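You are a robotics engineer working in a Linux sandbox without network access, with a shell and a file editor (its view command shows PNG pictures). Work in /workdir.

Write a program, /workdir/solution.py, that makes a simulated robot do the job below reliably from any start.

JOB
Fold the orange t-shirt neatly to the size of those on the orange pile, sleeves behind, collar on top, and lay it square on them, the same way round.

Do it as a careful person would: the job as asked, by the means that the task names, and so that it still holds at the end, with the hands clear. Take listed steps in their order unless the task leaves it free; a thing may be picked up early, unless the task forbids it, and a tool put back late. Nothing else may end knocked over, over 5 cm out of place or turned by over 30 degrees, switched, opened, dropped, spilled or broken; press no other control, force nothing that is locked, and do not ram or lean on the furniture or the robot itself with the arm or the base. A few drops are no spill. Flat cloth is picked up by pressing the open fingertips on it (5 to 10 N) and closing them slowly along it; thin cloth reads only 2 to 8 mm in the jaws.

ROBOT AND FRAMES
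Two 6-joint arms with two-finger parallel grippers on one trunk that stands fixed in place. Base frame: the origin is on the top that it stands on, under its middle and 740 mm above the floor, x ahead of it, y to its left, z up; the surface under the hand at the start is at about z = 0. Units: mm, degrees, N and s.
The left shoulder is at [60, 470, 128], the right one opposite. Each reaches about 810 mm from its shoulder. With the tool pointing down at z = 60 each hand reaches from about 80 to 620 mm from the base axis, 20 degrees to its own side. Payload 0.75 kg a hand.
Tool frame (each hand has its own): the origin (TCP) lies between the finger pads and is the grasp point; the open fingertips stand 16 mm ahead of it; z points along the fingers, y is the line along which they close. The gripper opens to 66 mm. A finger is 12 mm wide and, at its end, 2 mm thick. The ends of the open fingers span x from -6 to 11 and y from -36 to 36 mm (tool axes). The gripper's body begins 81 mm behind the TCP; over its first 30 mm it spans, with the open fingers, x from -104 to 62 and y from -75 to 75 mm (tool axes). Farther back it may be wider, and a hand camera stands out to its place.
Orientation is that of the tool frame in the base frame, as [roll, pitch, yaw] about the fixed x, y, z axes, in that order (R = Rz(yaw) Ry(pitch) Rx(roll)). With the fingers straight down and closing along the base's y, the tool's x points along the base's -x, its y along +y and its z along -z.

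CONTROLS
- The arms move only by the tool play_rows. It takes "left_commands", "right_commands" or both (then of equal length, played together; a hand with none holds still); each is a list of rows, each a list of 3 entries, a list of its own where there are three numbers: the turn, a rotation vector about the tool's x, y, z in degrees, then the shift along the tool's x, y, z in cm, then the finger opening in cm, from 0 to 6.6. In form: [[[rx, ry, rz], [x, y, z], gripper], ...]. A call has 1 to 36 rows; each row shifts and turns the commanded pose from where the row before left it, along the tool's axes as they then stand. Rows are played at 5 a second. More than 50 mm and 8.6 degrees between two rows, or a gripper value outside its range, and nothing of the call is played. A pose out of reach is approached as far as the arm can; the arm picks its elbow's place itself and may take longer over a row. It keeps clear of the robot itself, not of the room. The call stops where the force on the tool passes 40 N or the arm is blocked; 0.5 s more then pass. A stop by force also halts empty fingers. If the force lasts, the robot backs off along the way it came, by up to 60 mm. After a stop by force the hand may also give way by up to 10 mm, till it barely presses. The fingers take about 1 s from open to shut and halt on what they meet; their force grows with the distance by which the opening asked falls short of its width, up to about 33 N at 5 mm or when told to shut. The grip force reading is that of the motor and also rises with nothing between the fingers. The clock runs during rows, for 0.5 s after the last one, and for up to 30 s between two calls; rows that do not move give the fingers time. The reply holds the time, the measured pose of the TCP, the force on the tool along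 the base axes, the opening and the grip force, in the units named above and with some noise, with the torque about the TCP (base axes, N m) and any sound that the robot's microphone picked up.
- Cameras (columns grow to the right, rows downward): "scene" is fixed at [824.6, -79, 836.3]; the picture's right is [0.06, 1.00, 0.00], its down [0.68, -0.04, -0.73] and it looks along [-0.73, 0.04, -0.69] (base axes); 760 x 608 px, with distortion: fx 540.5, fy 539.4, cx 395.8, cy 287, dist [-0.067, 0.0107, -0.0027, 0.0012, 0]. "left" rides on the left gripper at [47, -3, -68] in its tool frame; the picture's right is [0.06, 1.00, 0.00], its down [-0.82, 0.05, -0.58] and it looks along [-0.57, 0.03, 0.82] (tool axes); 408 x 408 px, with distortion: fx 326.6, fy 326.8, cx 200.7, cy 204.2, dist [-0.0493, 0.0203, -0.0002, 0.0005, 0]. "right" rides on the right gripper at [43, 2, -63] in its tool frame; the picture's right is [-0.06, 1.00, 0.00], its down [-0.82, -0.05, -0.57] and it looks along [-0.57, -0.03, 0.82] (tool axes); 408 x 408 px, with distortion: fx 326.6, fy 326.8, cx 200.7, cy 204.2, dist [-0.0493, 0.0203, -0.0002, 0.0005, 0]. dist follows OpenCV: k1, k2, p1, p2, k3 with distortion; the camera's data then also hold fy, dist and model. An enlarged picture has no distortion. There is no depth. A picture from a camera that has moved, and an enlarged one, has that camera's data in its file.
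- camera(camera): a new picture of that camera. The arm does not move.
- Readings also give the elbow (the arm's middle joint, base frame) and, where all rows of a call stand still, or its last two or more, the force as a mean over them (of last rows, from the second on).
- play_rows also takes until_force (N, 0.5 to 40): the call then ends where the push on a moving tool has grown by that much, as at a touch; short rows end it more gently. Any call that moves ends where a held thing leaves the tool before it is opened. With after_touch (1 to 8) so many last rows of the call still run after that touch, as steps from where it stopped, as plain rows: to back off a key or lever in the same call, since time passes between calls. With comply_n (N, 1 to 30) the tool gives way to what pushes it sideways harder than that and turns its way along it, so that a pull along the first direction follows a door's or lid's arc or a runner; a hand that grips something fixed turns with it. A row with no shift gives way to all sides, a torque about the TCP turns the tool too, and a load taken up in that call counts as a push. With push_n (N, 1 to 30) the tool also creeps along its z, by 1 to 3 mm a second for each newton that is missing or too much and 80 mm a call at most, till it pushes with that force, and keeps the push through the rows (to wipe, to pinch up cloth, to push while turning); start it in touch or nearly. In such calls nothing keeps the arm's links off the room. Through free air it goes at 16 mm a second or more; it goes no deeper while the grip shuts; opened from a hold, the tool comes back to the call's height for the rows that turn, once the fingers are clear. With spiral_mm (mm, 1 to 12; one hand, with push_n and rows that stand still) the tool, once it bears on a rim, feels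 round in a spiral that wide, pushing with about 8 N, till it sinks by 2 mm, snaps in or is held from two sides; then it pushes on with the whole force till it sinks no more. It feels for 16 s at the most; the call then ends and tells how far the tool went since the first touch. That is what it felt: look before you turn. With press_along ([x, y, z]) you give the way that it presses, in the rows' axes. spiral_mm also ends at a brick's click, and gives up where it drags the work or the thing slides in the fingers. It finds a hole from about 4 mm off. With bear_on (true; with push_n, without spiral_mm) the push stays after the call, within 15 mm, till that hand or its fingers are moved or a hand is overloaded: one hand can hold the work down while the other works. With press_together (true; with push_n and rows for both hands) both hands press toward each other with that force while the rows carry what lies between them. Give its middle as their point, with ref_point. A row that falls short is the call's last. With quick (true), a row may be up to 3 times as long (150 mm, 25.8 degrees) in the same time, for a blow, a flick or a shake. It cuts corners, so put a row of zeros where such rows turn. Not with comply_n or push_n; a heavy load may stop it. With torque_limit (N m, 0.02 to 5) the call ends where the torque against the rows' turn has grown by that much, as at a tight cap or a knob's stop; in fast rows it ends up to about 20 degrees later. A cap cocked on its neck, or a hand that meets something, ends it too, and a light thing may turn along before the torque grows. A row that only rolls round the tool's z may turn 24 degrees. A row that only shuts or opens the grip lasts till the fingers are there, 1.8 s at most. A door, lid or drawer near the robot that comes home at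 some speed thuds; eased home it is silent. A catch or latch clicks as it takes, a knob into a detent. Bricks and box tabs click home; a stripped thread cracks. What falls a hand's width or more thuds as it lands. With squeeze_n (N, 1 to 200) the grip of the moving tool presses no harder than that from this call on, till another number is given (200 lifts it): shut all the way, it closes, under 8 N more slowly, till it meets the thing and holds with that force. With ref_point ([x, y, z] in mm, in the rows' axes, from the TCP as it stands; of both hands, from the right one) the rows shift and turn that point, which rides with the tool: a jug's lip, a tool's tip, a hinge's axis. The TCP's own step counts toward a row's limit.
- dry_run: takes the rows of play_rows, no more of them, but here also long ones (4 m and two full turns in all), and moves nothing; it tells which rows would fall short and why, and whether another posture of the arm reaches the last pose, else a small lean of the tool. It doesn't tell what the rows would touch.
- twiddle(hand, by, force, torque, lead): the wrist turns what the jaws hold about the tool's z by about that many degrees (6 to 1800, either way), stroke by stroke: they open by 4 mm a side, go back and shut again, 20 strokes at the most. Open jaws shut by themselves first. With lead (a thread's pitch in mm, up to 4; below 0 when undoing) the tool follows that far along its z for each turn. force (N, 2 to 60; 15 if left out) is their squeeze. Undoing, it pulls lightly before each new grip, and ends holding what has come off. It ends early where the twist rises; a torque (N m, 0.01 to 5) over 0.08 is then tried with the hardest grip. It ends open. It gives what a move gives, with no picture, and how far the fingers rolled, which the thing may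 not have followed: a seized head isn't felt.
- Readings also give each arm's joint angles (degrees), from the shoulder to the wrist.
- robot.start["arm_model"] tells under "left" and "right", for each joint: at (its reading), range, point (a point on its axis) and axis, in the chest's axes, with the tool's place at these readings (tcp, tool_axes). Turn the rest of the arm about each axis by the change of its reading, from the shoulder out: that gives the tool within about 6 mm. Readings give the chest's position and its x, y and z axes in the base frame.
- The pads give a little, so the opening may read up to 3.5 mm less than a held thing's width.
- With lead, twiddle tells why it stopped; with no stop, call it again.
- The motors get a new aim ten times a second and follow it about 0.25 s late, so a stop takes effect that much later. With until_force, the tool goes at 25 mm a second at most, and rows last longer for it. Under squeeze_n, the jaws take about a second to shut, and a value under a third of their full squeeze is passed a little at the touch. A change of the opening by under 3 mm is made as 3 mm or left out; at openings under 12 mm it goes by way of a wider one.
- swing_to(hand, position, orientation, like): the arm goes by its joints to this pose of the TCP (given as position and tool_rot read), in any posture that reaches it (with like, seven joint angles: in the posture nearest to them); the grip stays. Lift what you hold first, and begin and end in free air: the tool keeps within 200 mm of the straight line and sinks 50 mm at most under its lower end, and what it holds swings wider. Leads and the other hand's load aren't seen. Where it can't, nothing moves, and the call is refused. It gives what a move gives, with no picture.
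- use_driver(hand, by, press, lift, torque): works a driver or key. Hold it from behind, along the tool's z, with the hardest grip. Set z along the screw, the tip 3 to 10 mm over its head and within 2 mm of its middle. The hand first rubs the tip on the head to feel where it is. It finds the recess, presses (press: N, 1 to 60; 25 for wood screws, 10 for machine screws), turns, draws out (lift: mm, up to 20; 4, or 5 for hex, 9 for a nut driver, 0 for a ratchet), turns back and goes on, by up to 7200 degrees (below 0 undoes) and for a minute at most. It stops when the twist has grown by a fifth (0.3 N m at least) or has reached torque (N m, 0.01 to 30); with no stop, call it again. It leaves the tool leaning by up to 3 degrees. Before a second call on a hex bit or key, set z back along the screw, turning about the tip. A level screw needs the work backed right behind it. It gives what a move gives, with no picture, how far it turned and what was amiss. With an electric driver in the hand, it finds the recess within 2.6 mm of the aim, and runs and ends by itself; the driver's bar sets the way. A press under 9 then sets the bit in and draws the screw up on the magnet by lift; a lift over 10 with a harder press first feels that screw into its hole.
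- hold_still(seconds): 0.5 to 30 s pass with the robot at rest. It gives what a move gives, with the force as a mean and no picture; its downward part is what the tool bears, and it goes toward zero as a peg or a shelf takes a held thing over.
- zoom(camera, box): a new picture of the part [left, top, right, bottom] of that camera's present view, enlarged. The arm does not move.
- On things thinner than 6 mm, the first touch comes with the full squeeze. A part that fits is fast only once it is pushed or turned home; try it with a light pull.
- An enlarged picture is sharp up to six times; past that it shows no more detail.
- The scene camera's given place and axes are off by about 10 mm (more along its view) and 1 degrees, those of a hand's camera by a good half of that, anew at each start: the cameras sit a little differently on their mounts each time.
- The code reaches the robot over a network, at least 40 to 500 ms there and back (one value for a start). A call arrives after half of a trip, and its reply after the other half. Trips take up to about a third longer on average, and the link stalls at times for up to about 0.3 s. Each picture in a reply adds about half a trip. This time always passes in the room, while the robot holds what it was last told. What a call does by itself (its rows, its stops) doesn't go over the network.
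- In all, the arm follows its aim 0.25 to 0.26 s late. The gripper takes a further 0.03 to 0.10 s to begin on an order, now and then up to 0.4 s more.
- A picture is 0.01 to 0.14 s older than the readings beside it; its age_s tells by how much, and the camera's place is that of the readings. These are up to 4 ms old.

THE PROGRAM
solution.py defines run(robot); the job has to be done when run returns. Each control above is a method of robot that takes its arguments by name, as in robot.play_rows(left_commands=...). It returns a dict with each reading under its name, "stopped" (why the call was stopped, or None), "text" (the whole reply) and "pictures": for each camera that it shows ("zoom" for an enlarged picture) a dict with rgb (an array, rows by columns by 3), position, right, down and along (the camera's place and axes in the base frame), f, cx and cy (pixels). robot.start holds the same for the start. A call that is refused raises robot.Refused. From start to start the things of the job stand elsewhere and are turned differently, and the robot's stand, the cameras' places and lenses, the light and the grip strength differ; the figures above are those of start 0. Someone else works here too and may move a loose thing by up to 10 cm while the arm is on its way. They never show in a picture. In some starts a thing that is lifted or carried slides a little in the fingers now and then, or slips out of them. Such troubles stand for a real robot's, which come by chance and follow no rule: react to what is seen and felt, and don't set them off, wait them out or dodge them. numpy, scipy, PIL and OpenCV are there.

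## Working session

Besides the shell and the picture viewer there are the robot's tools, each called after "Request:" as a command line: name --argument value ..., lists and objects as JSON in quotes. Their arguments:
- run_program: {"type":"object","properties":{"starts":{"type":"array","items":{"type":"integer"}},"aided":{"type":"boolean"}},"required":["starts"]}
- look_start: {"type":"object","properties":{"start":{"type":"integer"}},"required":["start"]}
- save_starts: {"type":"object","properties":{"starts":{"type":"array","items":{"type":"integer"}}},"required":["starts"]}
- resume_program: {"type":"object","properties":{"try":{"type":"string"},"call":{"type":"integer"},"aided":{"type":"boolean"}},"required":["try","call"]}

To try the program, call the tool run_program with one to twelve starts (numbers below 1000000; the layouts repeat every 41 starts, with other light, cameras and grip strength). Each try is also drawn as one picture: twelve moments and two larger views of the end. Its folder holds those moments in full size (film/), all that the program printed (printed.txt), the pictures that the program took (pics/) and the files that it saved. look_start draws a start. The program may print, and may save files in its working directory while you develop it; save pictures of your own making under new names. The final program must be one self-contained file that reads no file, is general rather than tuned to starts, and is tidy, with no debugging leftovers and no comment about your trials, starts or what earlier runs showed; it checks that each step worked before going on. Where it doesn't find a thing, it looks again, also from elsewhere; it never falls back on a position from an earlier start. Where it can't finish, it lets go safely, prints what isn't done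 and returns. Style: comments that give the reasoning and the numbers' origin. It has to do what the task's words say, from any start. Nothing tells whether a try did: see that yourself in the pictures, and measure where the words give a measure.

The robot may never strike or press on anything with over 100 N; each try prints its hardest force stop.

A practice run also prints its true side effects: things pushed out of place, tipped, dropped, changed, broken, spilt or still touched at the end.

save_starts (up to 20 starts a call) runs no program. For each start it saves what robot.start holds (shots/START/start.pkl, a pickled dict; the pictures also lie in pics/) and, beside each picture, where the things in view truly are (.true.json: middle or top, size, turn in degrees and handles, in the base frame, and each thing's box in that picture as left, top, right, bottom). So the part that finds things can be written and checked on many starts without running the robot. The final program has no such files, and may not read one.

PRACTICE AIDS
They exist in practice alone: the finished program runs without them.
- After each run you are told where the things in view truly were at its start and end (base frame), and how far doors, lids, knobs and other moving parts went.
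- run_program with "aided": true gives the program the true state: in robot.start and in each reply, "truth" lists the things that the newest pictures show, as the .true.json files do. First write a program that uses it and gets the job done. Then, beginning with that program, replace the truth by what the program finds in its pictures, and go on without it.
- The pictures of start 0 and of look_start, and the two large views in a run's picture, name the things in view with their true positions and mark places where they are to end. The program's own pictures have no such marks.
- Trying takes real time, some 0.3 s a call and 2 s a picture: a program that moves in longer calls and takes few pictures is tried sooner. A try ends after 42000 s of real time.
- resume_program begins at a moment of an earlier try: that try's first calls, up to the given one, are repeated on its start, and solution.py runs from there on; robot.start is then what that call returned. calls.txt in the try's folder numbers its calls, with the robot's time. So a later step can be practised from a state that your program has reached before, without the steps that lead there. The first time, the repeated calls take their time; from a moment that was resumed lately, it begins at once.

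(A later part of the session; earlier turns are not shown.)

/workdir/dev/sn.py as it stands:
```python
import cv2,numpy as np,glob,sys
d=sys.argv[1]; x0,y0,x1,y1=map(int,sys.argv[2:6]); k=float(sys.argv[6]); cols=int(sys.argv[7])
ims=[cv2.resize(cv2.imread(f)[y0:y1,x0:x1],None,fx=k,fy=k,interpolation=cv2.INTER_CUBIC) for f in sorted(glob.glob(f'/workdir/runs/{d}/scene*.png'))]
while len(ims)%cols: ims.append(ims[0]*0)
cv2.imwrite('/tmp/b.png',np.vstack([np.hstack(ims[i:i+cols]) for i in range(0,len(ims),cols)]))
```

```bash
cd /workdir/dev; cat m.py
```

```text
# ---------------------------------------------------------------------------
# The job
# ---------------------------------------------------------------------------

PILE_TOP = 42.0
FOLDED_Z, FOLDED_TOP = 15.0, 36.0  # the height of a folded shirt's outline, and of its top
FLAT_ENOUGH = 24.0                 # mm of flaws that the folds hide
SIZE_MM, STRAY_MM = 22.0, 14.0     # the job allows 25 mm for size and edges and 15 for what sticks out
HOME_MM, HOME_DEGREES = 20.0, 9.0  # the pile is back in its place; well inside what the job allows
PILE_SPARE = 220.0                 # the table goes on this far beyond the middle of a pile
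ROUNDS, GRIPS = 6, 70              # how often the folding is begun, and cloth is gripped, at the most


class GiveUp(Exception):
    """The job cannot be finished."""


class Misfolded(Exception):
    """The shirt has to be spread anew."""


class Job:
    def __init__(self, robot):
        self.arms = Arms(robot)
        self.eyes = Eyes(robot, self.arms)
        self.folds = Folds()
        self.pile = self.room = self.far_edge = None
        self.home = None               # where the pile lay before it was first pushed
        self.table = self.mask = None  # the newest map of the shirt, and where it covers the table, if it does
        self.grips_left = GRIPS
        self.looks = 0  #D

    # --- Finding things

    def survey(self):
        """A map of all the table in front of the robot."""
        x, y = GRID[..., 0], GRID[..., 1]
        front = (x > 0) & (x < 700) & (np.abs(y) < 520) & (TO_ROBOT > 30)
        self.arms.go_park()
        table = TableMap([self.eyes.take('scene')], z=FEATURE_Z)
        return self.eyes.fill(table, lambda seen: front | grown(seen.orange, 30), 8)

    def calibrate(self):
        """Finds the joints' and cameras' errors from many views of the cloth, then the pile and the
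        table's edge. Returns the shirt's outline."""
        for seed in range(4):
            table = self.survey()
            centres = [middle_of(mask) for mask in pieces(table.orange, neck=35)]
            views = list(table.views)
            for hand in HANDS if centres else ():
                self.arms.go_park(other(hand))
                views += self.eyes.varied_views(hand, centres, 9 + 2 * seed, 7 * seed)
            pairs = matched_rays(views, centres)
            if not pairs:
                continue
            errors, gaps = fit_errors(views, pairs)
            log('calibrated', len(gaps), np.median(gaps), errors)  #D
            # A good fit has thousands of pairs of rays, which meet within a millimetre.
            if len(gaps) < 600 or np.median(gaps) > 1.5:
                continue
            self.eyes.errors = errors
            self.arms.offset = {hand: errors[hand][:6] for hand in HANDS}
            views = [view.correct(errors) for view in views]
            pile, others = find_pile(TableMap(views, z=FEATURE_Z))
            if pile and others:
                self.far_edge = TableMap(views, z=0.0).far_edge()
                pile.top = PILE_TOP
                self.set_pile(pile)
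                return outline(others[0])
        raise GiveUp('the pile and the loose shirt were not both found')

    def set_pile(self, pile):
        if self.home is None:
            FREE_Y[:] = np.percentile([*FREE_Y, pile.centre[1] + np.sign(pile.centre[1]) * (PILE_SPARE + WALL_GAP)], [0, 100])
        self.pile, self.room = pile, Room(pile, self.far_edge)
        log('pile', pile.pose, '%.0f x %.0f' % (pile.width, pile.length), 'edge', self.far_edge, self.true_pile())  #D

    def true_pile(self):  #D
        return [np.array([*t['centre'][:2], wrap(t['yaw'] + 90.0)]) for t in self.arms.reply.get('truth', []) if 'folded' in t['name']]  #D

    def see_stack(self, expected, shirt=None):
        """The stack that is nearest to where it is expected, and its mask. shirt: a mask to leave out."""
        near = polygon_mask(expected.corners(margin=30))
        off_shirt = np.ones_like(near) if shirt is None else ~grown(shirt, 8)
        self.arms.go_park()
        table = TableMap(z=expected.top - 10)
        for region, squarest in ((near, 0.7), (self.room.to_edge > 0, 0.7), (near, 0.0)):
            self.eyes.fill(table, lambda seen: (region | grown(seen.orange & off_shirt, 20)) & (TO_ROBOT > 20), 4)
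            found = [mask for mask in pieces(table.orange & off_shirt, neck=35) if squareness(mask) > squarest]
            if found:
                self.note('pile', table, centre=expected.centre)  #D
                mask = closed(min(found, key=lambda mask: distance(middle_of(mask), expected.centre)))
                shown = print_place(table, mask)
                return Stack.around(mask, shown[1] if shown else expected.up, expected.top), mask
        raise GiveUp('the pile is not to be seen')

    def measure_pile(self, expected):
        """Finds the pile anew, from straight above."""
        seen, _ = self.see_stack(expected, self.mask)
        log('  seen', seen.pose, '%.0f x %.0f' % (seen.width, seen.length), 'expected', expected.pose)  #D
        self.set_pile(seen if self.home is None else expected.at(seen.pose))

    def note(self, tag, table, **more):  #D
        self.looks += 1  #D
        dump('look%02d' % self.looks, dict(views=[v.__dict__ for v in table.views], pile=self.pile.__dict__, home=self.home and self.home.__dict__, free=FREE_Y, edge=self.far_edge, errors=self.eyes.errors, truth=self.arms.reply.get('truth'), commanded=self.arms.commanded, clock=self.arms.reply['clock'], marks=getattr(self, 'marks', []), tag=tag, z=table.z, **more))  #D
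        log('LOOK', self.looks, tag, len(table.views), 't', self.arms.reply['clock'], time.strftime('%H:%M'), [(t['centre'], t.get('top_z'), t.get('lies_open')) for t in self.arms.reply.get('truth', []) if 'neck' in t])  #D

    def find_shirt(self, expected, z=CLOTH_Z):
        """Maps the shirt, which is expected round these points of the table. Tells whether it was seen."""
        near = grown(hull_of(expected), 20)
        off_pile = ~polygon_mask(self.pile.corners(margin=14))
        free = (self.room.to_things > 10) & (self.room.to_edge > -40)
        self.arms.go_park()
        table = TableMap(z=z, pile=self.pile)
        for region in (near, free):
            self.eyes.fill(table, lambda seen: free & (region | grown(seen.orange & off_pile, 30)), 6)
            if found := pieces(table.orange & off_pile):
                self.table, self.mask = table, found[0]
                self.note(getattr(self, 'tag', ''), table)  #D
                return True
        return False

    def look(self, expected, z=CLOTH_Z):
        if not self.find_shirt(expected, z):
            raise GiveUp('the shirt is not to be seen')

    # --- Handling

    def attempt(self, moves, carry):
        """Runs moves, which grip, carry and let go; lets go whatever happens. Tells whether all went as planned."""
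        self.grips_left -= 1
        if self.grips_left < 0:
            raise GiveUp('too many tries')
        log('CARRY', self.tag, '%.2f' % carry.strain, {h: (w[0, :4], w[-1, :4]) for h, w in carry.ways.items()})  #D
        self.marks = [w[i, :2] for w in carry.ways.values() for i in (0, -1)]  #D
        try:
            moves(self.arms, carry)
            return True
        except Blocked as trouble:
            log('BLOCKED', trouble)  #D
            release(self.arms, list(carry.paths), min(carry.opening - 16, 40))
            return False

    def carry_out(self, carry, z=CLOTH_Z):
        """Pinches, carries, lets go and looks."""
        done = self.attempt(pinch_and_carry, carry)
        self.look(carry.footprint if done and carry.footprint is not None else outline(self.mask), z)
        return done

    # --- The pile

    def slide_pile(self, arrived, plan_haul, most):
        """Pushes the pile, and looks after each push, until arrived(pile). Tells whether it did."""
        if self.home is None and not arrived(self.pile):
            # Someone may have moved it since it was found; its place is where it lies now.
            self.measure_pile(self.pile)
        haul = None
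        for _ in range(most):
            if arrived(self.pile):
                return True
            self.home = self.home or self.pile
            t0 = time.time()  #D
            haul = haul or plan_haul()
            carry = haul.next_push(self.pile)
            log('PUSH', carry and list(carry.paths), '%.1f s' % (time.time() - t0))  #D
            if carry is None:
                return False
            try:
                push(self.arms, carry)
            except Blocked as trouble:
                log('BLOCKED', trouble)  #D
                let_go(self.arms, list(carry.paths), FULLY_OPEN)
            self.measure_pile(self.pile.at(carry.leads_to))
        return arrived(self.pile)

    def off_home(self, poses):
        """Below 1 where the pile is back in its place."""
        return np.maximum(distance(poses[..., :2], self.home.centre) / HOME_MM,
                          np.abs(wrap(poses[..., 2] - self.home.pose[2])) / HOME_DEGREES)

    def haul_home(self, shirt=None):
        return Haul(self.room, self.pile, shirt, lambda poses: np.where(self.off_home(poses) < 0.9, self.off_home(poses), np.inf))

    def haul_to(self, stack):
        """To where the folded shirt can be laid on the pile, with the way home in mind."""
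        home = self.haul_home()
        return Haul(self.room, self.pile, stack, lambda poses: transfer_costs(stack, self.pile, poses) + home.remaining(poses) / 2)

    def make_room(self):
        """Slides the pile off the place where the shirt is to lie flat."""
        place = fold_place(self.room)
        to_shirt = signed_distance(hull_of(place.unfolded(PATTERN)))

        def gaps(poses):
            return map_value(to_shirt, placed(self.pile.rim(), poses[..., :2], directions_of(poses[..., 2]))).min(-1)

        def haul_aside():
            onward = self.haul_to(folded_at(place, self.pile))
            return Haul(self.room, self.pile, box_round(self.mask), lambda poses: np.where(
                gaps(poses) > 24, onward.remaining(poses) + np.maximum(60 - gaps(poses), 0) / 40, np.inf))

        self.slide_pile(lambda pile: gaps(pile.pose) > 14, haul_aside, most=8)

    def return_pile(self):
        if self.home is None:
            return
        self.slide_pile(lambda pile: self.off_home(pile.pose) < 1.25, lambda: self.haul_home(box_round(self.mask)), most=18)
        log('  HOME', '%.2f' % self.off_home(self.pile.pose), self.home.pose, self.pile.pose)  #D
        if self.off_home(self.pile.pose) > 2:
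            raise GiveUp('the pile is not back in its place')

    # --- Spreading

    def spread(self):
        """Lays the shirt out until it is flat, front down and where it can be folded. Returns how it lies."""
        last, kinds = None, []
        while True:
            self.make_room()
            marks = [middle_of(mark) if area(mark) > least else None
                     for mark, least in zip(print_marks(self.table, self.mask), (400, 150))]
            kind = kinds[-1] if kinds else None
            if kind == 'hem':
                place = fold_place(self.room)
                flat = tracked(fit_lie(self.mask, [[*place.origin, place.angle]]), self.mask, (1, -1))
                log('  flat? flaws %.0f' % flaws(flat, self.mask), flat.unfolded(np.zeros(2)), flat.angle, marks)  #D
                if marks[0] is not None:
                    last.side = -last.side
                elif flaws(flat, self.mask) < FLAT_ENOUGH:
                    return flat
            # What has been tried again and again is left out, so that the shirt gets hung up anew.
            worn = {each for each, most in (('hem', 3), ('across', 3), ('cuffs', 3), ('ends', 4), ('missed', 3))
                    if kinds.count(each) >= most}
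            carry = None
            if not worn:
                lie = self.folds.lie(self.mask)
                front = facing(lie, marks, kind == 'cuffs' or kind in ('hem', 'across'))
                log('  area %.0f match %.2f front %d marks %s' % (area(self.mask) / 1000, lie.match, front, marks))  #D
                if kind in ('hem', 'across'):
                    carry = self.lay_by_hem(self.hem_again(last), last.side)
                if not carry and lie.match > 0.84:
                    carry = self.lay_by_fit(lie, front)
                if not carry and kinds:
                    carry = self.lay_by_ends()
            if not carry:
                carry, kinds = self.hang(last if kind == 'hang' else None), []
            self.tag = carry.kind  #D
            kinds.append(carry.kind if self.carry_out(carry) else 'missed')
            last = carry

    def hem_again(self, last):
        """The grips at the hem's corners, which the last lay has left on top and in front; None if they are not there."""
        grips = []
        for released, opposite in zip(last.released, last.released[::-1]):
            aside = unit(released - opposite)
            outward = unit(last.direction + aside)
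            corner = corner_near(self.mask, released + 24 * outward, outward)
            if distance(corner, released) > 70:
                return None
            grips.append(corner - HEM_GRIP[0] * last.direction - (HEM - HEM_GRIP)[1] * aside)
        return grips

    def lay_by_hem(self, grips, side):
        """side: toward which side of the grips' line the hands must lead for the front to end down."""
        if grips is None:
            return None
        lays = Lays(grips, 2 * HEM_GRIP[1] + 6, HEM_DROP, (side,), HEM_OPENING)
        return named('hem', lays.onto(fold_place(self.room))) or named('across', lays.crosswise(self.room))

    def lay_by_fit(self, lie, front):
        """The hem's corners make the shirt flat; the cuffs, or a corner and the far cuff, bring them out."""
        def grips(*corners):
            if all(lie.is_free(mirrored(corner, side)) for corner, _, side in corners):
                return [corner_grip(lie, self.mask, mirrored(corner, side), mirrored(grip, side)) for corner, grip, side in corners]
            return None

        carry = self.lay_by_hem(grips((HEM, HEM_GRIP, 1), (HEM, HEM_GRIP, -1)), front)
        # On a shirt that is nearly flat the cuffs lie tucked under.
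        if area(self.mask) > 0.8 * area(PATTERN_DISTANCE < 0):
            return carry
        if not carry and (cuffs := grips((CUFF_TOP, CUFF_GRIP, 1), (CUFF_TOP, CUFF_GRIP, -1))):
            carry = named('cuffs', Lays(cuffs, 2 * CUFF_GRIP[1], CUFF_DROP, (-front,)).anywhere(self.room, by_cuffs=True))
        for side in (1, -1):
            if not carry and (ends := grips((HEM, CORNER_GRIP, side), (CUFF_TOP, CUFF_GRIP, -side))):
                carry = named('ends', Lays(ends, 480.0, ENDS_DROP).anywhere(self.room))
        return carry

    def lay_by_ends(self):
        """Laid in a line, the shirt has a hem corner at one end and the far cuff at the other."""
        ends = farthest_pair(self.mask)
        if distance(*ends) < 455 or area(self.mask) > 0.8 * area(PATTERN_DISTANCE < 0):
            return None
        grips = [tip_near(self.mask, end)[0] for end in ends]
        apart_now = distance(*grips)
        return named('ends', Lays(grips, max(min(apart_now + 35, 485), apart_now + 5), ENDS_DROP).anywhere(self.room))

    def hang(self, last):
        """Hangs the shirt up by what stands out most; after such a lay that is the end that trailed."""
        points = outline(self.mask)[::4]
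        away_from = next(iter(last.ways.values()))[-1, :2] if last else middle_of(self.mask)
        tried = []
        for point in points[np.argsort(-distance(points, away_from))]:
            if all(distance(point, earlier) > 50 for earlier in tried):
                tried.append(point)
                if carry := plan_line(self.room, *tip_near(self.mask, point)):
                    return named('hang', carry)
        raise GiveUp('the shirt is out of reach')

    # --- Folding

    def fold_side(self, lie, side, open_sides, shift):
        """Folds one side onto the back, shift farther out than usual. Returns the Lie, which may have moved."""
        def line_at(x):
            return self.pile.width / 2 + SIDE_SPARE + shift - HEM_TAPER * (SLEEVE_X - x) / (SLEEVE_X - HEM_BITE)

        for _ in range(5):
            corner = lie.unfolded(np.array([120.0, side * min(side_edges(lie, self.mask, side, [120])[0] - 25, 130)]))
            hem_x = 120 - edge_at(self.mask, corner, -lie.up) + HEM_BITE
            stations = np.r_[np.arange(hem_x - 12, 235, 12), np.arange(245.0, 360, 12)]
            over = side_edges(lie, self.mask, side, stations) - line_at(stations) - np.where(stations < 150, 8, 0)
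            log('  side', side, 'hem_x %.0f' % hem_x, lie.unfolded(np.zeros(2)), '%.1f' % lie.angle, 'over', over.round())  #D
            grips = []
            for part, usual in ((stations < 240, hem_x), (stations > 240, SLEEVE_X)):
                if over[part].max() > STICKS_OUT:
                    x = usual if np.interp(usual, stations, over) > 0.6 * over[part].max() else stations[part][over[part].argmax()]
                    reach = side_edges(lie, self.mask, side, [x])[0]
                    # A small flap springs back unless it is taken well over.
                    grips.append((x, reach, min(2 * line_at(x) + SIDE_LOOP - max(reach, HEM[1] * (reach > 130)), reach - 65)))
            if not grips:
                return lie
            carry = plan_side_fold(lie, side, grips) or plan_side_fold(lie, side, grips[-1:])
            if carry is None:
                break
            self.tag = 'side%+d' % side  #D
            log('  grips', np.array(grips))  #D
            self.carry_out(carry)
            lie = tracked(lie, self.mask, open_sides)
        raise Misfolded

    def fold(self, lie):
        """Folds both sides onto the back and the collar's half over the hem."""
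        # A fold draws the shirt toward its side, so the side that is nearer to the middle goes first.
        first = -1 if lie.unfolded(np.zeros(2))[1] > 0 else 1
        lie = self.fold_side(lie, first, (-first,), 0.0)
        narrow = self.pile.width / 2 + SIDE_SPARE - side_edges(lie, self.mask, first, [250, 300, 350]).mean()
        lie = self.fold_side(lie, -first, (), np.clip(0.7 * narrow, -10, 10))
        self.fold_across(lie)

    def fold_across(self, lie):
        for _ in range(3):
            lie = along_strip(lie, self.mask)
            feet = [lie.unfolded(np.array([200.0, side * SHOULDER_Y])) for side in (1, -1)]
            lengths = [edge_at(self.mask, foot, lie.up) for foot in feet]
            log('  shoulders', lengths, lie.unfolded(np.zeros(2)), lie.angle, [side_edges(lie, self.mask, s, [50, 120, 190, 250, 300, 350, 390]) for s in (1, -1)])  #D
            carry = min(lengths) > 185 and plan_cross_fold(
                lie, [foot + length * lie.up for foot, length in zip(feet, lengths)], self.pile.length)
            if not carry:
                break
            self.tag = 'cross'  #D
            carry.footprint = folded_at(lie, self.pile).corners()
            if self.carry_out(carry, FOLDED_Z):
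                return
        raise Misfolded

    def folded_shirt(self, lenience):
        """The folded shirt on the table, if it is neat: of the pile's size, the print in its middle."""
        self.mask = closed(self.mask)
        stack = printed_stack(self.table, self.mask)
        if stack is None:
            raise Misfolded
        off_middle = stack.local(print_place(self.table, self.mask)[0])[1]
        flaw = max(np.abs([stack.width - self.pile.width, stack.length - self.pile.length, off_middle]).max() / SIZE_MM,
                   sticking_out(stack, self.mask) / STRAY_MM)
        log('  folded %.0f x %.0f sticks %.0f square %.2f flaw %.2f' % (stack.width, stack.length, sticking_out(stack, self.mask), squareness(self.mask), flaw), stack.pose, 'print', stack.local(print_place(self.table, self.mask)[0]))  #D
        planned = folded_at(fold_place(self.room), self.pile)
        if flaw > lenience or distance(stack.corners(), planned.corners()).max() > 100:
            raise Misfolded
        stack.top = FOLDED_TOP
        return stack

    # --- Onto the pile

    def put_on_pile(self, stack, lenience):
        """Brings the pile within reach and lays the folded shirt on it. Tells whether it lies well there."""
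        def planned(pile):
            return plan_transfer(stack, self.mask, pile)

        self.measure_pile(self.pile)
        # Farther to the side the far arm is stretched and lays the shirt down less exactly.
        self.slide_pile(lambda pile: abs(pile.centre[1]) < 130 and planned(pile), partial(self.haul_to, stack), most=14)
        carry = planned(self.pile)
        if carry is None:
            raise GiveUp('the pile cannot be brought within reach of both hands')
        self.tag = 'transfer'  #D
        done = self.attempt(transfer, carry)
        higher = self.pile.at(self.pile.pose)
        higher.top += FOLDED_TOP
        laid, mask = self.see_stack(higher)
        edges = np.abs(self.pile.local(laid.centre)) + np.abs([laid.length - higher.length, laid.width - higher.width]) / 2
        flaw = max(edges.max() / SIZE_MM, sticking_out(laid, mask) / (STRAY_MM + 5), abs(wrap(laid.pose[2] - higher.pose[2])) / 8)
        log('  LAID flaw %.2f %.0f x %.0f sticks %.0f' % (flaw, laid.width, laid.length, sticking_out(laid, mask)), self.pile.local(laid.centre), '%.1f' % wrap(laid.pose[2] - higher.pose[2]))  #D
        if done and flaw < lenience:
            self.mask = None
            self.set_pile(higher.at(laid.pose))
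            return True
        self.home = self.home or self.pile
        if done or not self.find_shirt(np.vstack([stack.corners(), outline(mask)]), FOLDED_Z):
            self.take_off_pile()
        self.measure_pile(self.pile)
        return False

    def take_off_pile(self):
        """Lifts the shirt off the pile by a shoulder, and lays it on the table."""
        for side in (1, -1):
            shoulder = self.pile.point(np.array([self.pile.length / 2 - 45, side * 50.0]))
            if carry := plan_line(self.room, shoulder, heading(self.pile.up) + 90, self.pile.top + 8):
                self.tag = 'off'  #D
                self.attempt(pinch_and_carry, carry)
                if self.find_shirt(carry.footprint):
                    return
        self.mask = None
        raise GiveUp('the shirt does not lie neatly on the pile')

    def fold_onto_pile(self):
        self.look(self.calibrate())
        # In the last round a nearly neat shirt on the pile is better than none.
        for lenience in [1.0] * (ROUNDS - 1) + [1.5]:
            with suppress(Misfolded):
                self.fold(self.spread())
                while not self.put_on_pile(self.folded_shirt(lenience), lenience):
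                    continue
                if lenience > 1:
                    print('The shirt is on the pile, but may not be quite neat.')
                return
            log('MISFOLDED')  #D
        raise GiveUp('the shirt would not fold neatly')


def named(kind, carry):
    if carry:
        carry.kind = kind
    return carry


def run(robot):
    job = Job(robot)
    job.grips_left = 24  #D
    for step in (job.fold_onto_pile, job.return_pile):
        try:
            step()
        except GiveUp as reason:
            log('GIVE UP', reason)  #D
            print('Not done:', reason)
    job.arms.go_park()
```

Request:
resume_program --try "035_start18" --call 323 --aided true

```text
start 18: the program ran to its end; ended at 805 s after 49 calls; force stops 0; side effects: club pile was pushed out of place; picture: runs/037_start18/film.png
truly, at the start (base frame, mm): orange t-shirt middle [292.0, 37.0, 28.0], its own corners (two of the hem, then the upper outer ends) [[343.0, -4.0, 2.0], [352.0, 87.0, 2.0], [335.0, 124.0, 1.0], [299.0, -56.0, 1.0]], the middle of its top edge [209.0, 96.0, 2.0], 21% lying open; folded orange t-shirt middle [330.0, 406.0, 31.0], turned 88.0 degrees; folded orange t-shirt middle [332.0, 416.0, 10.0], turned 85.0 degrees
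truly, at the end (base frame, mm): orange t-shirt middle [445.0, 102.0, 56.0], its own corners (two of the hem, then the upper outer ends) [[369.0, 76.0, 49.0], [369.0, 94.0, 59.0], [422.0, 148.0, 59.0], [427.0, 56.0, 62.0]], the middle of its top edge [349.0, 114.0, 43.0], 25% lying open
```

```bash
cd /workdir/dev; cat ../runs/037_start18/log.txt | cut -c1-330; python sn.py 037_start18 300 250 620 600 1.5 4
```

```text
pile [340.3 406.  177.5] 176 x 220 edge 594.0 [array([ 451.,   96., -177.])]
pile [ 456.    92.6 -177.2] 176 x 220 edge 594.0 [array([ 451.,   96., -177.])]
  folded 164 x 217 sticks 6 square 0.92 flaw 0.54 [ 197.7  -11.6 -178.1] print [-30.3  -1.6]
  play t=724.0 rows 16 sim 5.5 real 3 r tip [ 174.5 -100.6  117.2] err [ 0.4 -0.1  6.8] F [0.8 0.2 2.7] w 60.1/0
  play t=731.5 rows 34 sim 7.5 real 4 l tip [169.1  77.3 107.5] err [ 1.2  0.5 -2.7] F [ 2.7 -5.1 -2. ] w 60.1/0
  play t=733.0 rows 4 sim 1.5 real 1 l tip [169.8  76.1  50.6] err [ 1.6 -0.4  3.2] F [ 0.6 -1.   3.4] w 60.1/0 r tip [ 175.5 -100.2   54.4] err [1.2 0.4 7.1] F [1.7 0.  2.4] w 60.1/0
  play t=734.5 rows 4 sim 1.5 real 1 l tip [170.1  76.2  27.3] err [ 3.5 -0.7  6.9] F [-1.4  8.  11.7] w 59.3/0 r tip [ 174.9 -100.1   26.8] err [2.2 0.8 9.8] F [ -1.4 -10.6  14.7] w 59.3/0
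  felt {'right': np.float64(1.4212018596085443), 'left': np.float64(1.933824844375561)}
  play t=735.7 rows 2 sim 1.2 real 1 l tip [168.7  78.9  27.1] err [ 0.6  2.1 -4.2] F [ 1.1 -1.8 -4.8] w 59.7/0 r tip [ 173.7 -103.7   29.9] err [-0.4 -3.  -0.9] F [ 1.5  0.6 -4.8] w 60.1/0
  play t=736.8 rows 2 sim 1.1 real 1 l tip [169.5  67.8  32.8] err [ 1.1  4.3 -0.3] F [-1.3  4.8  3. ] w 60.1/0 r tip [173.4 -90.8  32.6] err [-0.6 -3.7  2.6] F [-1.1 -4.4  2.9] w 60.1/0
  play t=737.9 rows 2 sim 1.1 real 4 l tip [168.8  54.2  30.3] err [ 0.6  4.2 -0.1] F [-0.1  4.7  1.8] w 60.1/0 r tip [173.5 -78.2  29.6] err [-0.2 -4.3  2.6] F [-2.  -4.6  2.5] w 60.1/0
  play t=739.0 rows 2 sim 1.1 real 8 l tip [170.2  41.   28.8] err [ 1.4  3.7 -0.8] F [-1.3  4.9  2.9] w 60.1/0 r tip [173.7 -65.9  28.9] err [ 0.5 -4.7  2.6] F [-1.7 -5.4  1.6] w 60.1/0
  play t=740.1 rows 2 sim 1.1 real 9 l tip [170.8  28.5  29.1] err [ 2.1  3.4 -0.9] F [-1.   5.3  2.2] w 60.1/0 r tip [172.4 -52.8  28.8] err [ 0.  -4.2  2.5] F [-1.7 -5.   2.1] w 60.1/0
  play t=741.3 rows 2 sim 1.2 real 12 l tip [171.2  17.2  29.5] err [ 2.5  3.9 -0.6] F [-0.6  5.4  1.9] w 60.1/1 r tip [172.5 -41.1  28.3] err [ 0.5 -4.6  2. ] F [-1.5 -4.1  1.4] w 60.1/0
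  play t=743.9 rows 1 sim 2.6 real 30 l tip [169.3  14.8  29.8] err [ 0.8  1.5 -0.4] F [-1.1  0.   2.1] w 9.8/22 r tip [171.2 -38.6  29.6] err [-0.8 -2.1  3.3] F [-0.7 -1.5  1.8] w 9.8/23
TRUTH scooped tips [170.3 -11.9  29.7] mid [198.0, -7.0, 23.0] top 58.0 neck [95.0, 2.0, 10.0] [[81, 46, 27], [116, -89, 20], [294, -85, 12], [283, 78, 12]] own [[128, -29, 11], [123, -13, 18], [176, 23, 33], [182, -42, 33]]
   piles [[442.0, 97.0, 10.0], [451.0, 96.0, 31.0]]
  play t=746.6 rows 7 sim 2.7 real 34 l tip [176.5  21.5 140.6] err [-12.5  -7.2   0.6] F [  1.4 -20.5  -3.1] w 10.5/23 r tip [178.3 -45.5 140.8] err [-13.6   5.6   0.7] F [ 0.6 20.7 -5.8] w 9.8/23
TRUTH lifted tips [177.4 -12.  140.7] mid [195.0, -6.0, 120.0] top 169.0 neck [109.0, 3.0, 120.0] [[90, 50, 137], [124, -97, 133], [267, -82, 67], [249, 81, 66]] own [[132, -36, 123], [130, -13, 118], [184, 29, 143], [190, -47, 143]]
   piles [[451.0, 96.0, 31.0], [442.0, 97.0, 10.0]]
  play t=752.3 rows 23 sim 5.7 real 67 l tip [517.3 126.1 186.3] err [-10.1 -10.3  -0.8] F [-8.2 -1.  -2.3] w 9.8/23 r tip [515.2  67.7 185.7] err [-16.3  10.8  -1.2] F [-11.2  -4.7  -1.1] w 9.8/23
TRUTH far tips [516.2  96.9 186. ] mid [533.0, 105.0, 167.0] top 216.0 neck [448.0, 118.0, 165.0] [[428, 157, 187], [452, 30, 172], [600, 27, 113], [590, 190, 117]] own [[472, 86, 166], [470, 101, 157], [522, 135, 192], [525, 67, 189]]
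   piles [[451.0, 96.0, 31.0], [442.0, 97.0, 10.0]]
  play t=753.7 rows 2 sim 1.4 real 16 l tip [511.7 126.5 160.9] err [-5.9 -9.3  2.9] F [ 1.5 -3.5  1.8] w 9.8/23 r tip [510.1  66.7 161.5] err [-11.7  10.    4. ] F [2.3 5.8 0.6] w 9.8/22
TRUTH arc-5 tips [510.9  96.6 161.2] mid [527.0, 104.0, 141.0] top 189.0 neck [441.0, 117.0, 138.0] [[421, 157, 161], [446, 28, 150], [593, 23, 90], [583, 187, 88]] own [[466, 83, 139], [464, 98, 130], [516, 135, 165], [520, 66, 165]]
   piles [[451.0, 96.0, 31.0], [442.0, 97.0, 10.0]]
  play t=755.2 rows 2 sim 1.5 real 18 l tip [484.  124.4 122. ] err [ -6.2 -10.2  -5.9] F [ 7.7 -7.6 -0.6] w 9.8/24 r tip [481.3  66.1 132.3] err [-13.6  10.9   4.8] F [0.7 5.3 1.3] w 9.8/22
TRUTH arc-4 tips [482.7  95.2 127.1] mid [499.0, 102.0, 107.0] top 161.0 neck [414.0, 110.0, 103.0] [[394, 155, 122], [423, 20, 127], [565, 20, 61], [557, 183, 51]] own [[434, 77, 114], [435, 92, 100], [488, 134, 127], [491, 67, 135]]
   piles [[451.0, 96.0, 31.0], [442.0, 97.0, 10.0]]
  play t=756.7 rows 2 sim 1.5 real 19 l tip [453.9 123.1  98.5] err [ -6.3 -10.2  -7.3] F [ 8.6 -8.9 -2.3] w 9.8/23 r tip [453.5  62.5  95.1] err [-11.2   9.  -10.3] F [10.5 14.2 -1.8] w 9.8/22
TRUTH arc-3 tips [453.7  92.8  96.8] mid [476.0, 100.0, 83.0] top 128.0 neck [381.0, 110.0, 79.0] [[363, 154, 100], [395, 16, 90], [567, 23, 53], [552, 186, 51]] own [[406, 73, 78], [406, 92, 72], [459, 132, 103], [464, 63, 98]]
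   piles [[451.0, 96.0, 31.0], [442.0, 97.0, 10.0]]
  play t=758.1 rows 2 sim 1.4 real 23 l tip [433.7 122.5  83.7] err [-6.4 -9.7 -6.2] F [ 6.9 -7.7 -2.5] w 9.8/23 r tip [433.4  61.8  80.9] err [-11.2   9.2  -8.5] F [ 9.1 13.5 -2.1] w 9.8/23
TRUTH arc-2 tips [433.6  92.1  82.3] mid [458.0, 100.0, 72.0] top 113.0 neck [361.0, 109.0, 64.0] [[343, 153, 85], [376, 15, 76], [554, 23, 53], [540, 186, 52]] own [[386, 72, 64], [386, 93, 57], [438, 131, 89], [444, 62, 84]]
   piles [[451.0, 96.0, 31.0], [442.0, 97.0, 10.0]]
  play t=759.4 rows 1 sim 1.3 real 17 l tip [418.9 121.5  72.8] err [ -6.5 -10.1  -4.1] F [ 7.1 -9.3 -2.2] w 9.8/23 r tip [418.8  60.3  69.9] err [-11.    8.5  -6.5] F [ 7.8 13.2 -1.9] w 9.8/23
TRUTH arc-1 tips [418.8  90.9  71.3] mid [445.0, 99.0, 65.0] top 102.0 neck [347.0, 108.0, 52.0] [[329, 152, 73], [360, 14, 64], [543, 23, 54], [529, 185, 53]] own [[372, 72, 53], [372, 91, 56], [424, 130, 77], [429, 61, 73]]
   piles [[451.0, 96.0, 31.0], [442.0, 97.0, 10.0]]
  play t=760.9 rows 1 sim 1.5 real 15 l tip [424.8 130.   71.2] err [-1.1 -1.5 -5.7] F [ 4.4 -2.8 -1.8] w 30.0/0 r tip [428.6  51.3  67.8] err [-1.4 -0.7 -8.6] F [ 7.6  6.1 -0.9] w 29.6/0
  play t=763.0 rows 7 sim 2.1 real 13 l tip [418.9 185.9 147.4] err [ -3.9  -0.6 -10.5] F [-0.2 -0.6 -4.5] w 30.0/0 r tip [429.5  -4.6 143.3] err [ -3.   -1.5 -14. ] F [ 0.  -0.2 -3.6] w 29.6/0
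  play t=765.5 rows 9 sim 2.5 real 1 l tip [298.3 419.  262.6] err [-1.3 -0.9 -7.1] F [ 0.3  0.9 -3.4] w 65.9/0
  play t=768.2 rows 10 sim 2.7 real 2 r tip [ 301.1 -418.5  271.2] err [1.1 1.2 1.4] F [3.7 1.4 2.7] w 65.5/0
TRUTH free tips [299.5   1.  267.2] mid [446.0, 103.0, 60.0] top 86.0 neck [350.0, 114.0, 43.0] [[351, 193, 45], [351, 17, 52], [545, 23, 53], [537, 185, 48]] own [[371, 75, 48], [371, 95, 59], [424, 144, 66], [428, 59, 67]]
   piles [[451.0, 96.0, 31.0], [442.0, 97.0, 10.0]]
  play t=772.3 rows 15 sim 4.1 real 2 r tip [516.8  57.1 119.8] err [-2.8 -2.3 -1.1] F [-11.7  -8.   -1.6] w 65.5/0
  play t=776.2 rows 16 sim 3.9 real 2 l tip [513.3 136.2 118.3] err [-2.8  4.4 -2.6] F [-7.7  3.1 -0.4] w 65.9/0
  play t=778.5 rows 8 sim 2.3 real 9 l tip [514.6 133.  101.7] err [ -0.8   1.2 -15.1] F [-0.2  0.7 -3.4] w 65.9/0 r tip [517.5  57.8  95.2] err [ -1.6  -1.4 -21.6] F [ 0.6  0.7 -4.3] w 65.5/0
  play t=779.5 rows 1 sim 1.0 real 1 r tip [480.6  58.9 108.9] err [ -0.7   1.3 -12. ] F [11.9  9.6 -0.8] w 65.5/0
  play t=780.4 rows 1 sim 0.9 real 0 l tip [479.6 128.8 111.9] err [ 1.8 -0.9 -9. ] F [ 8.5 -2.8 -1.2] w 65.9/0
  play t=782.7 rows 8 sim 2.3 real 13 l tip [474.4 130.8 103.4] err [ -3.1   0.9 -13.5] F [-0.1 -0.5 -3.2] w 65.9/0 r tip [478.4  55.5  97.8] err [ -2.8  -1.8 -19.1] F [-0.2  0.7 -3.1] w 65.5/0
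  play t=783.6 rows 1 sim 0.9 real 1 r tip [439.6  55.  109.9] err [  0.1  -0.5 -10.9] F [ 9.1  8.9 -0.8] w 65.5/0
  play t=784.5 rows 1 sim 0.9 real 0 l tip [436.6 128.5 113.7] err [ 0.8  0.8 -7.1] F [ 5.8 -3.9 -0.6] w 65.9/0
  play t=786.8 rows 8 sim 2.3 real 11 l tip [432.7 129.9 105.2] err [ -3.    2.1 -11.7] F [ 0.3 -0.4 -3.2] w 65.9/0 r tip [437.5  52.6  99.7] err [ -1.9  -2.8 -17.2] F [ 0.1 -0.9 -4.2] w 65.5/0
  play t=790.7 rows 16 sim 3.9 real 2 l tip [298.  419.1 263. ] err [-1.7 -0.8 -6.7] F [ 0.6 -0.7 -2.9] w 65.9/0
  play t=794.6 rows 16 sim 3.9 real 2 r tip [ 301.1 -420.   270.6] err [ 1.2 -0.3  0.8] F [3.6 0.  3.1] w 65.5/0
TRUTH patted tips [299.5   0.2 267.2] mid [445.0, 102.0, 56.0] top 76.0 neck [349.0, 114.0, 43.0] [[344, 193, 45], [346, 17, 50], [545, 22, 54], [538, 185, 48]] own [[369, 76, 49], [369, 94, 59], [422, 148, 59], [427, 56, 62]]
   piles [[451.0, 96.0, 31.0], [442.0, 97.0, 10.0]]
  play t=800.8 rows 25 sim 6.2 real 4 l tip [425.3 114.  465. ] err [-3.2  3.8 -2.6] F [-4.1  6.8 -7.3] w 65.9/0
  play t=801.7 rows 1 sim 0.9 real 1 l tip [425.8 113.5 465.8] err [-2.7  3.3 -1.8] F [-3.8  7.2 -7.2] w 65.9/0
  play t=803.9 rows 5 sim 2.2 real 1 l tip [342.9 220.  445.1] err [ 0.7 -2.3 -4.6] F [ 1.7 -2.3  1.4] w 65.9/0
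  play t=804.8 rows 1 sim 0.9 real 0 l tip [342.3 220.9 445. ] err [ 0.1 -1.5 -4.6] F [ 2.5 -3.1  2.6] w 65.9/0
LOOK 1 pile 2 t 804.8 06:01 [([445.0, 102.0, 56.0], 76.0, 0.25)]
  seen [ 444.    98.3 -178.2] 169 x 212 expected [ 456.    92.6 -177.2]
pile [ 444.    98.3 -178.2] 169 x 212 edge 594.0 []
```

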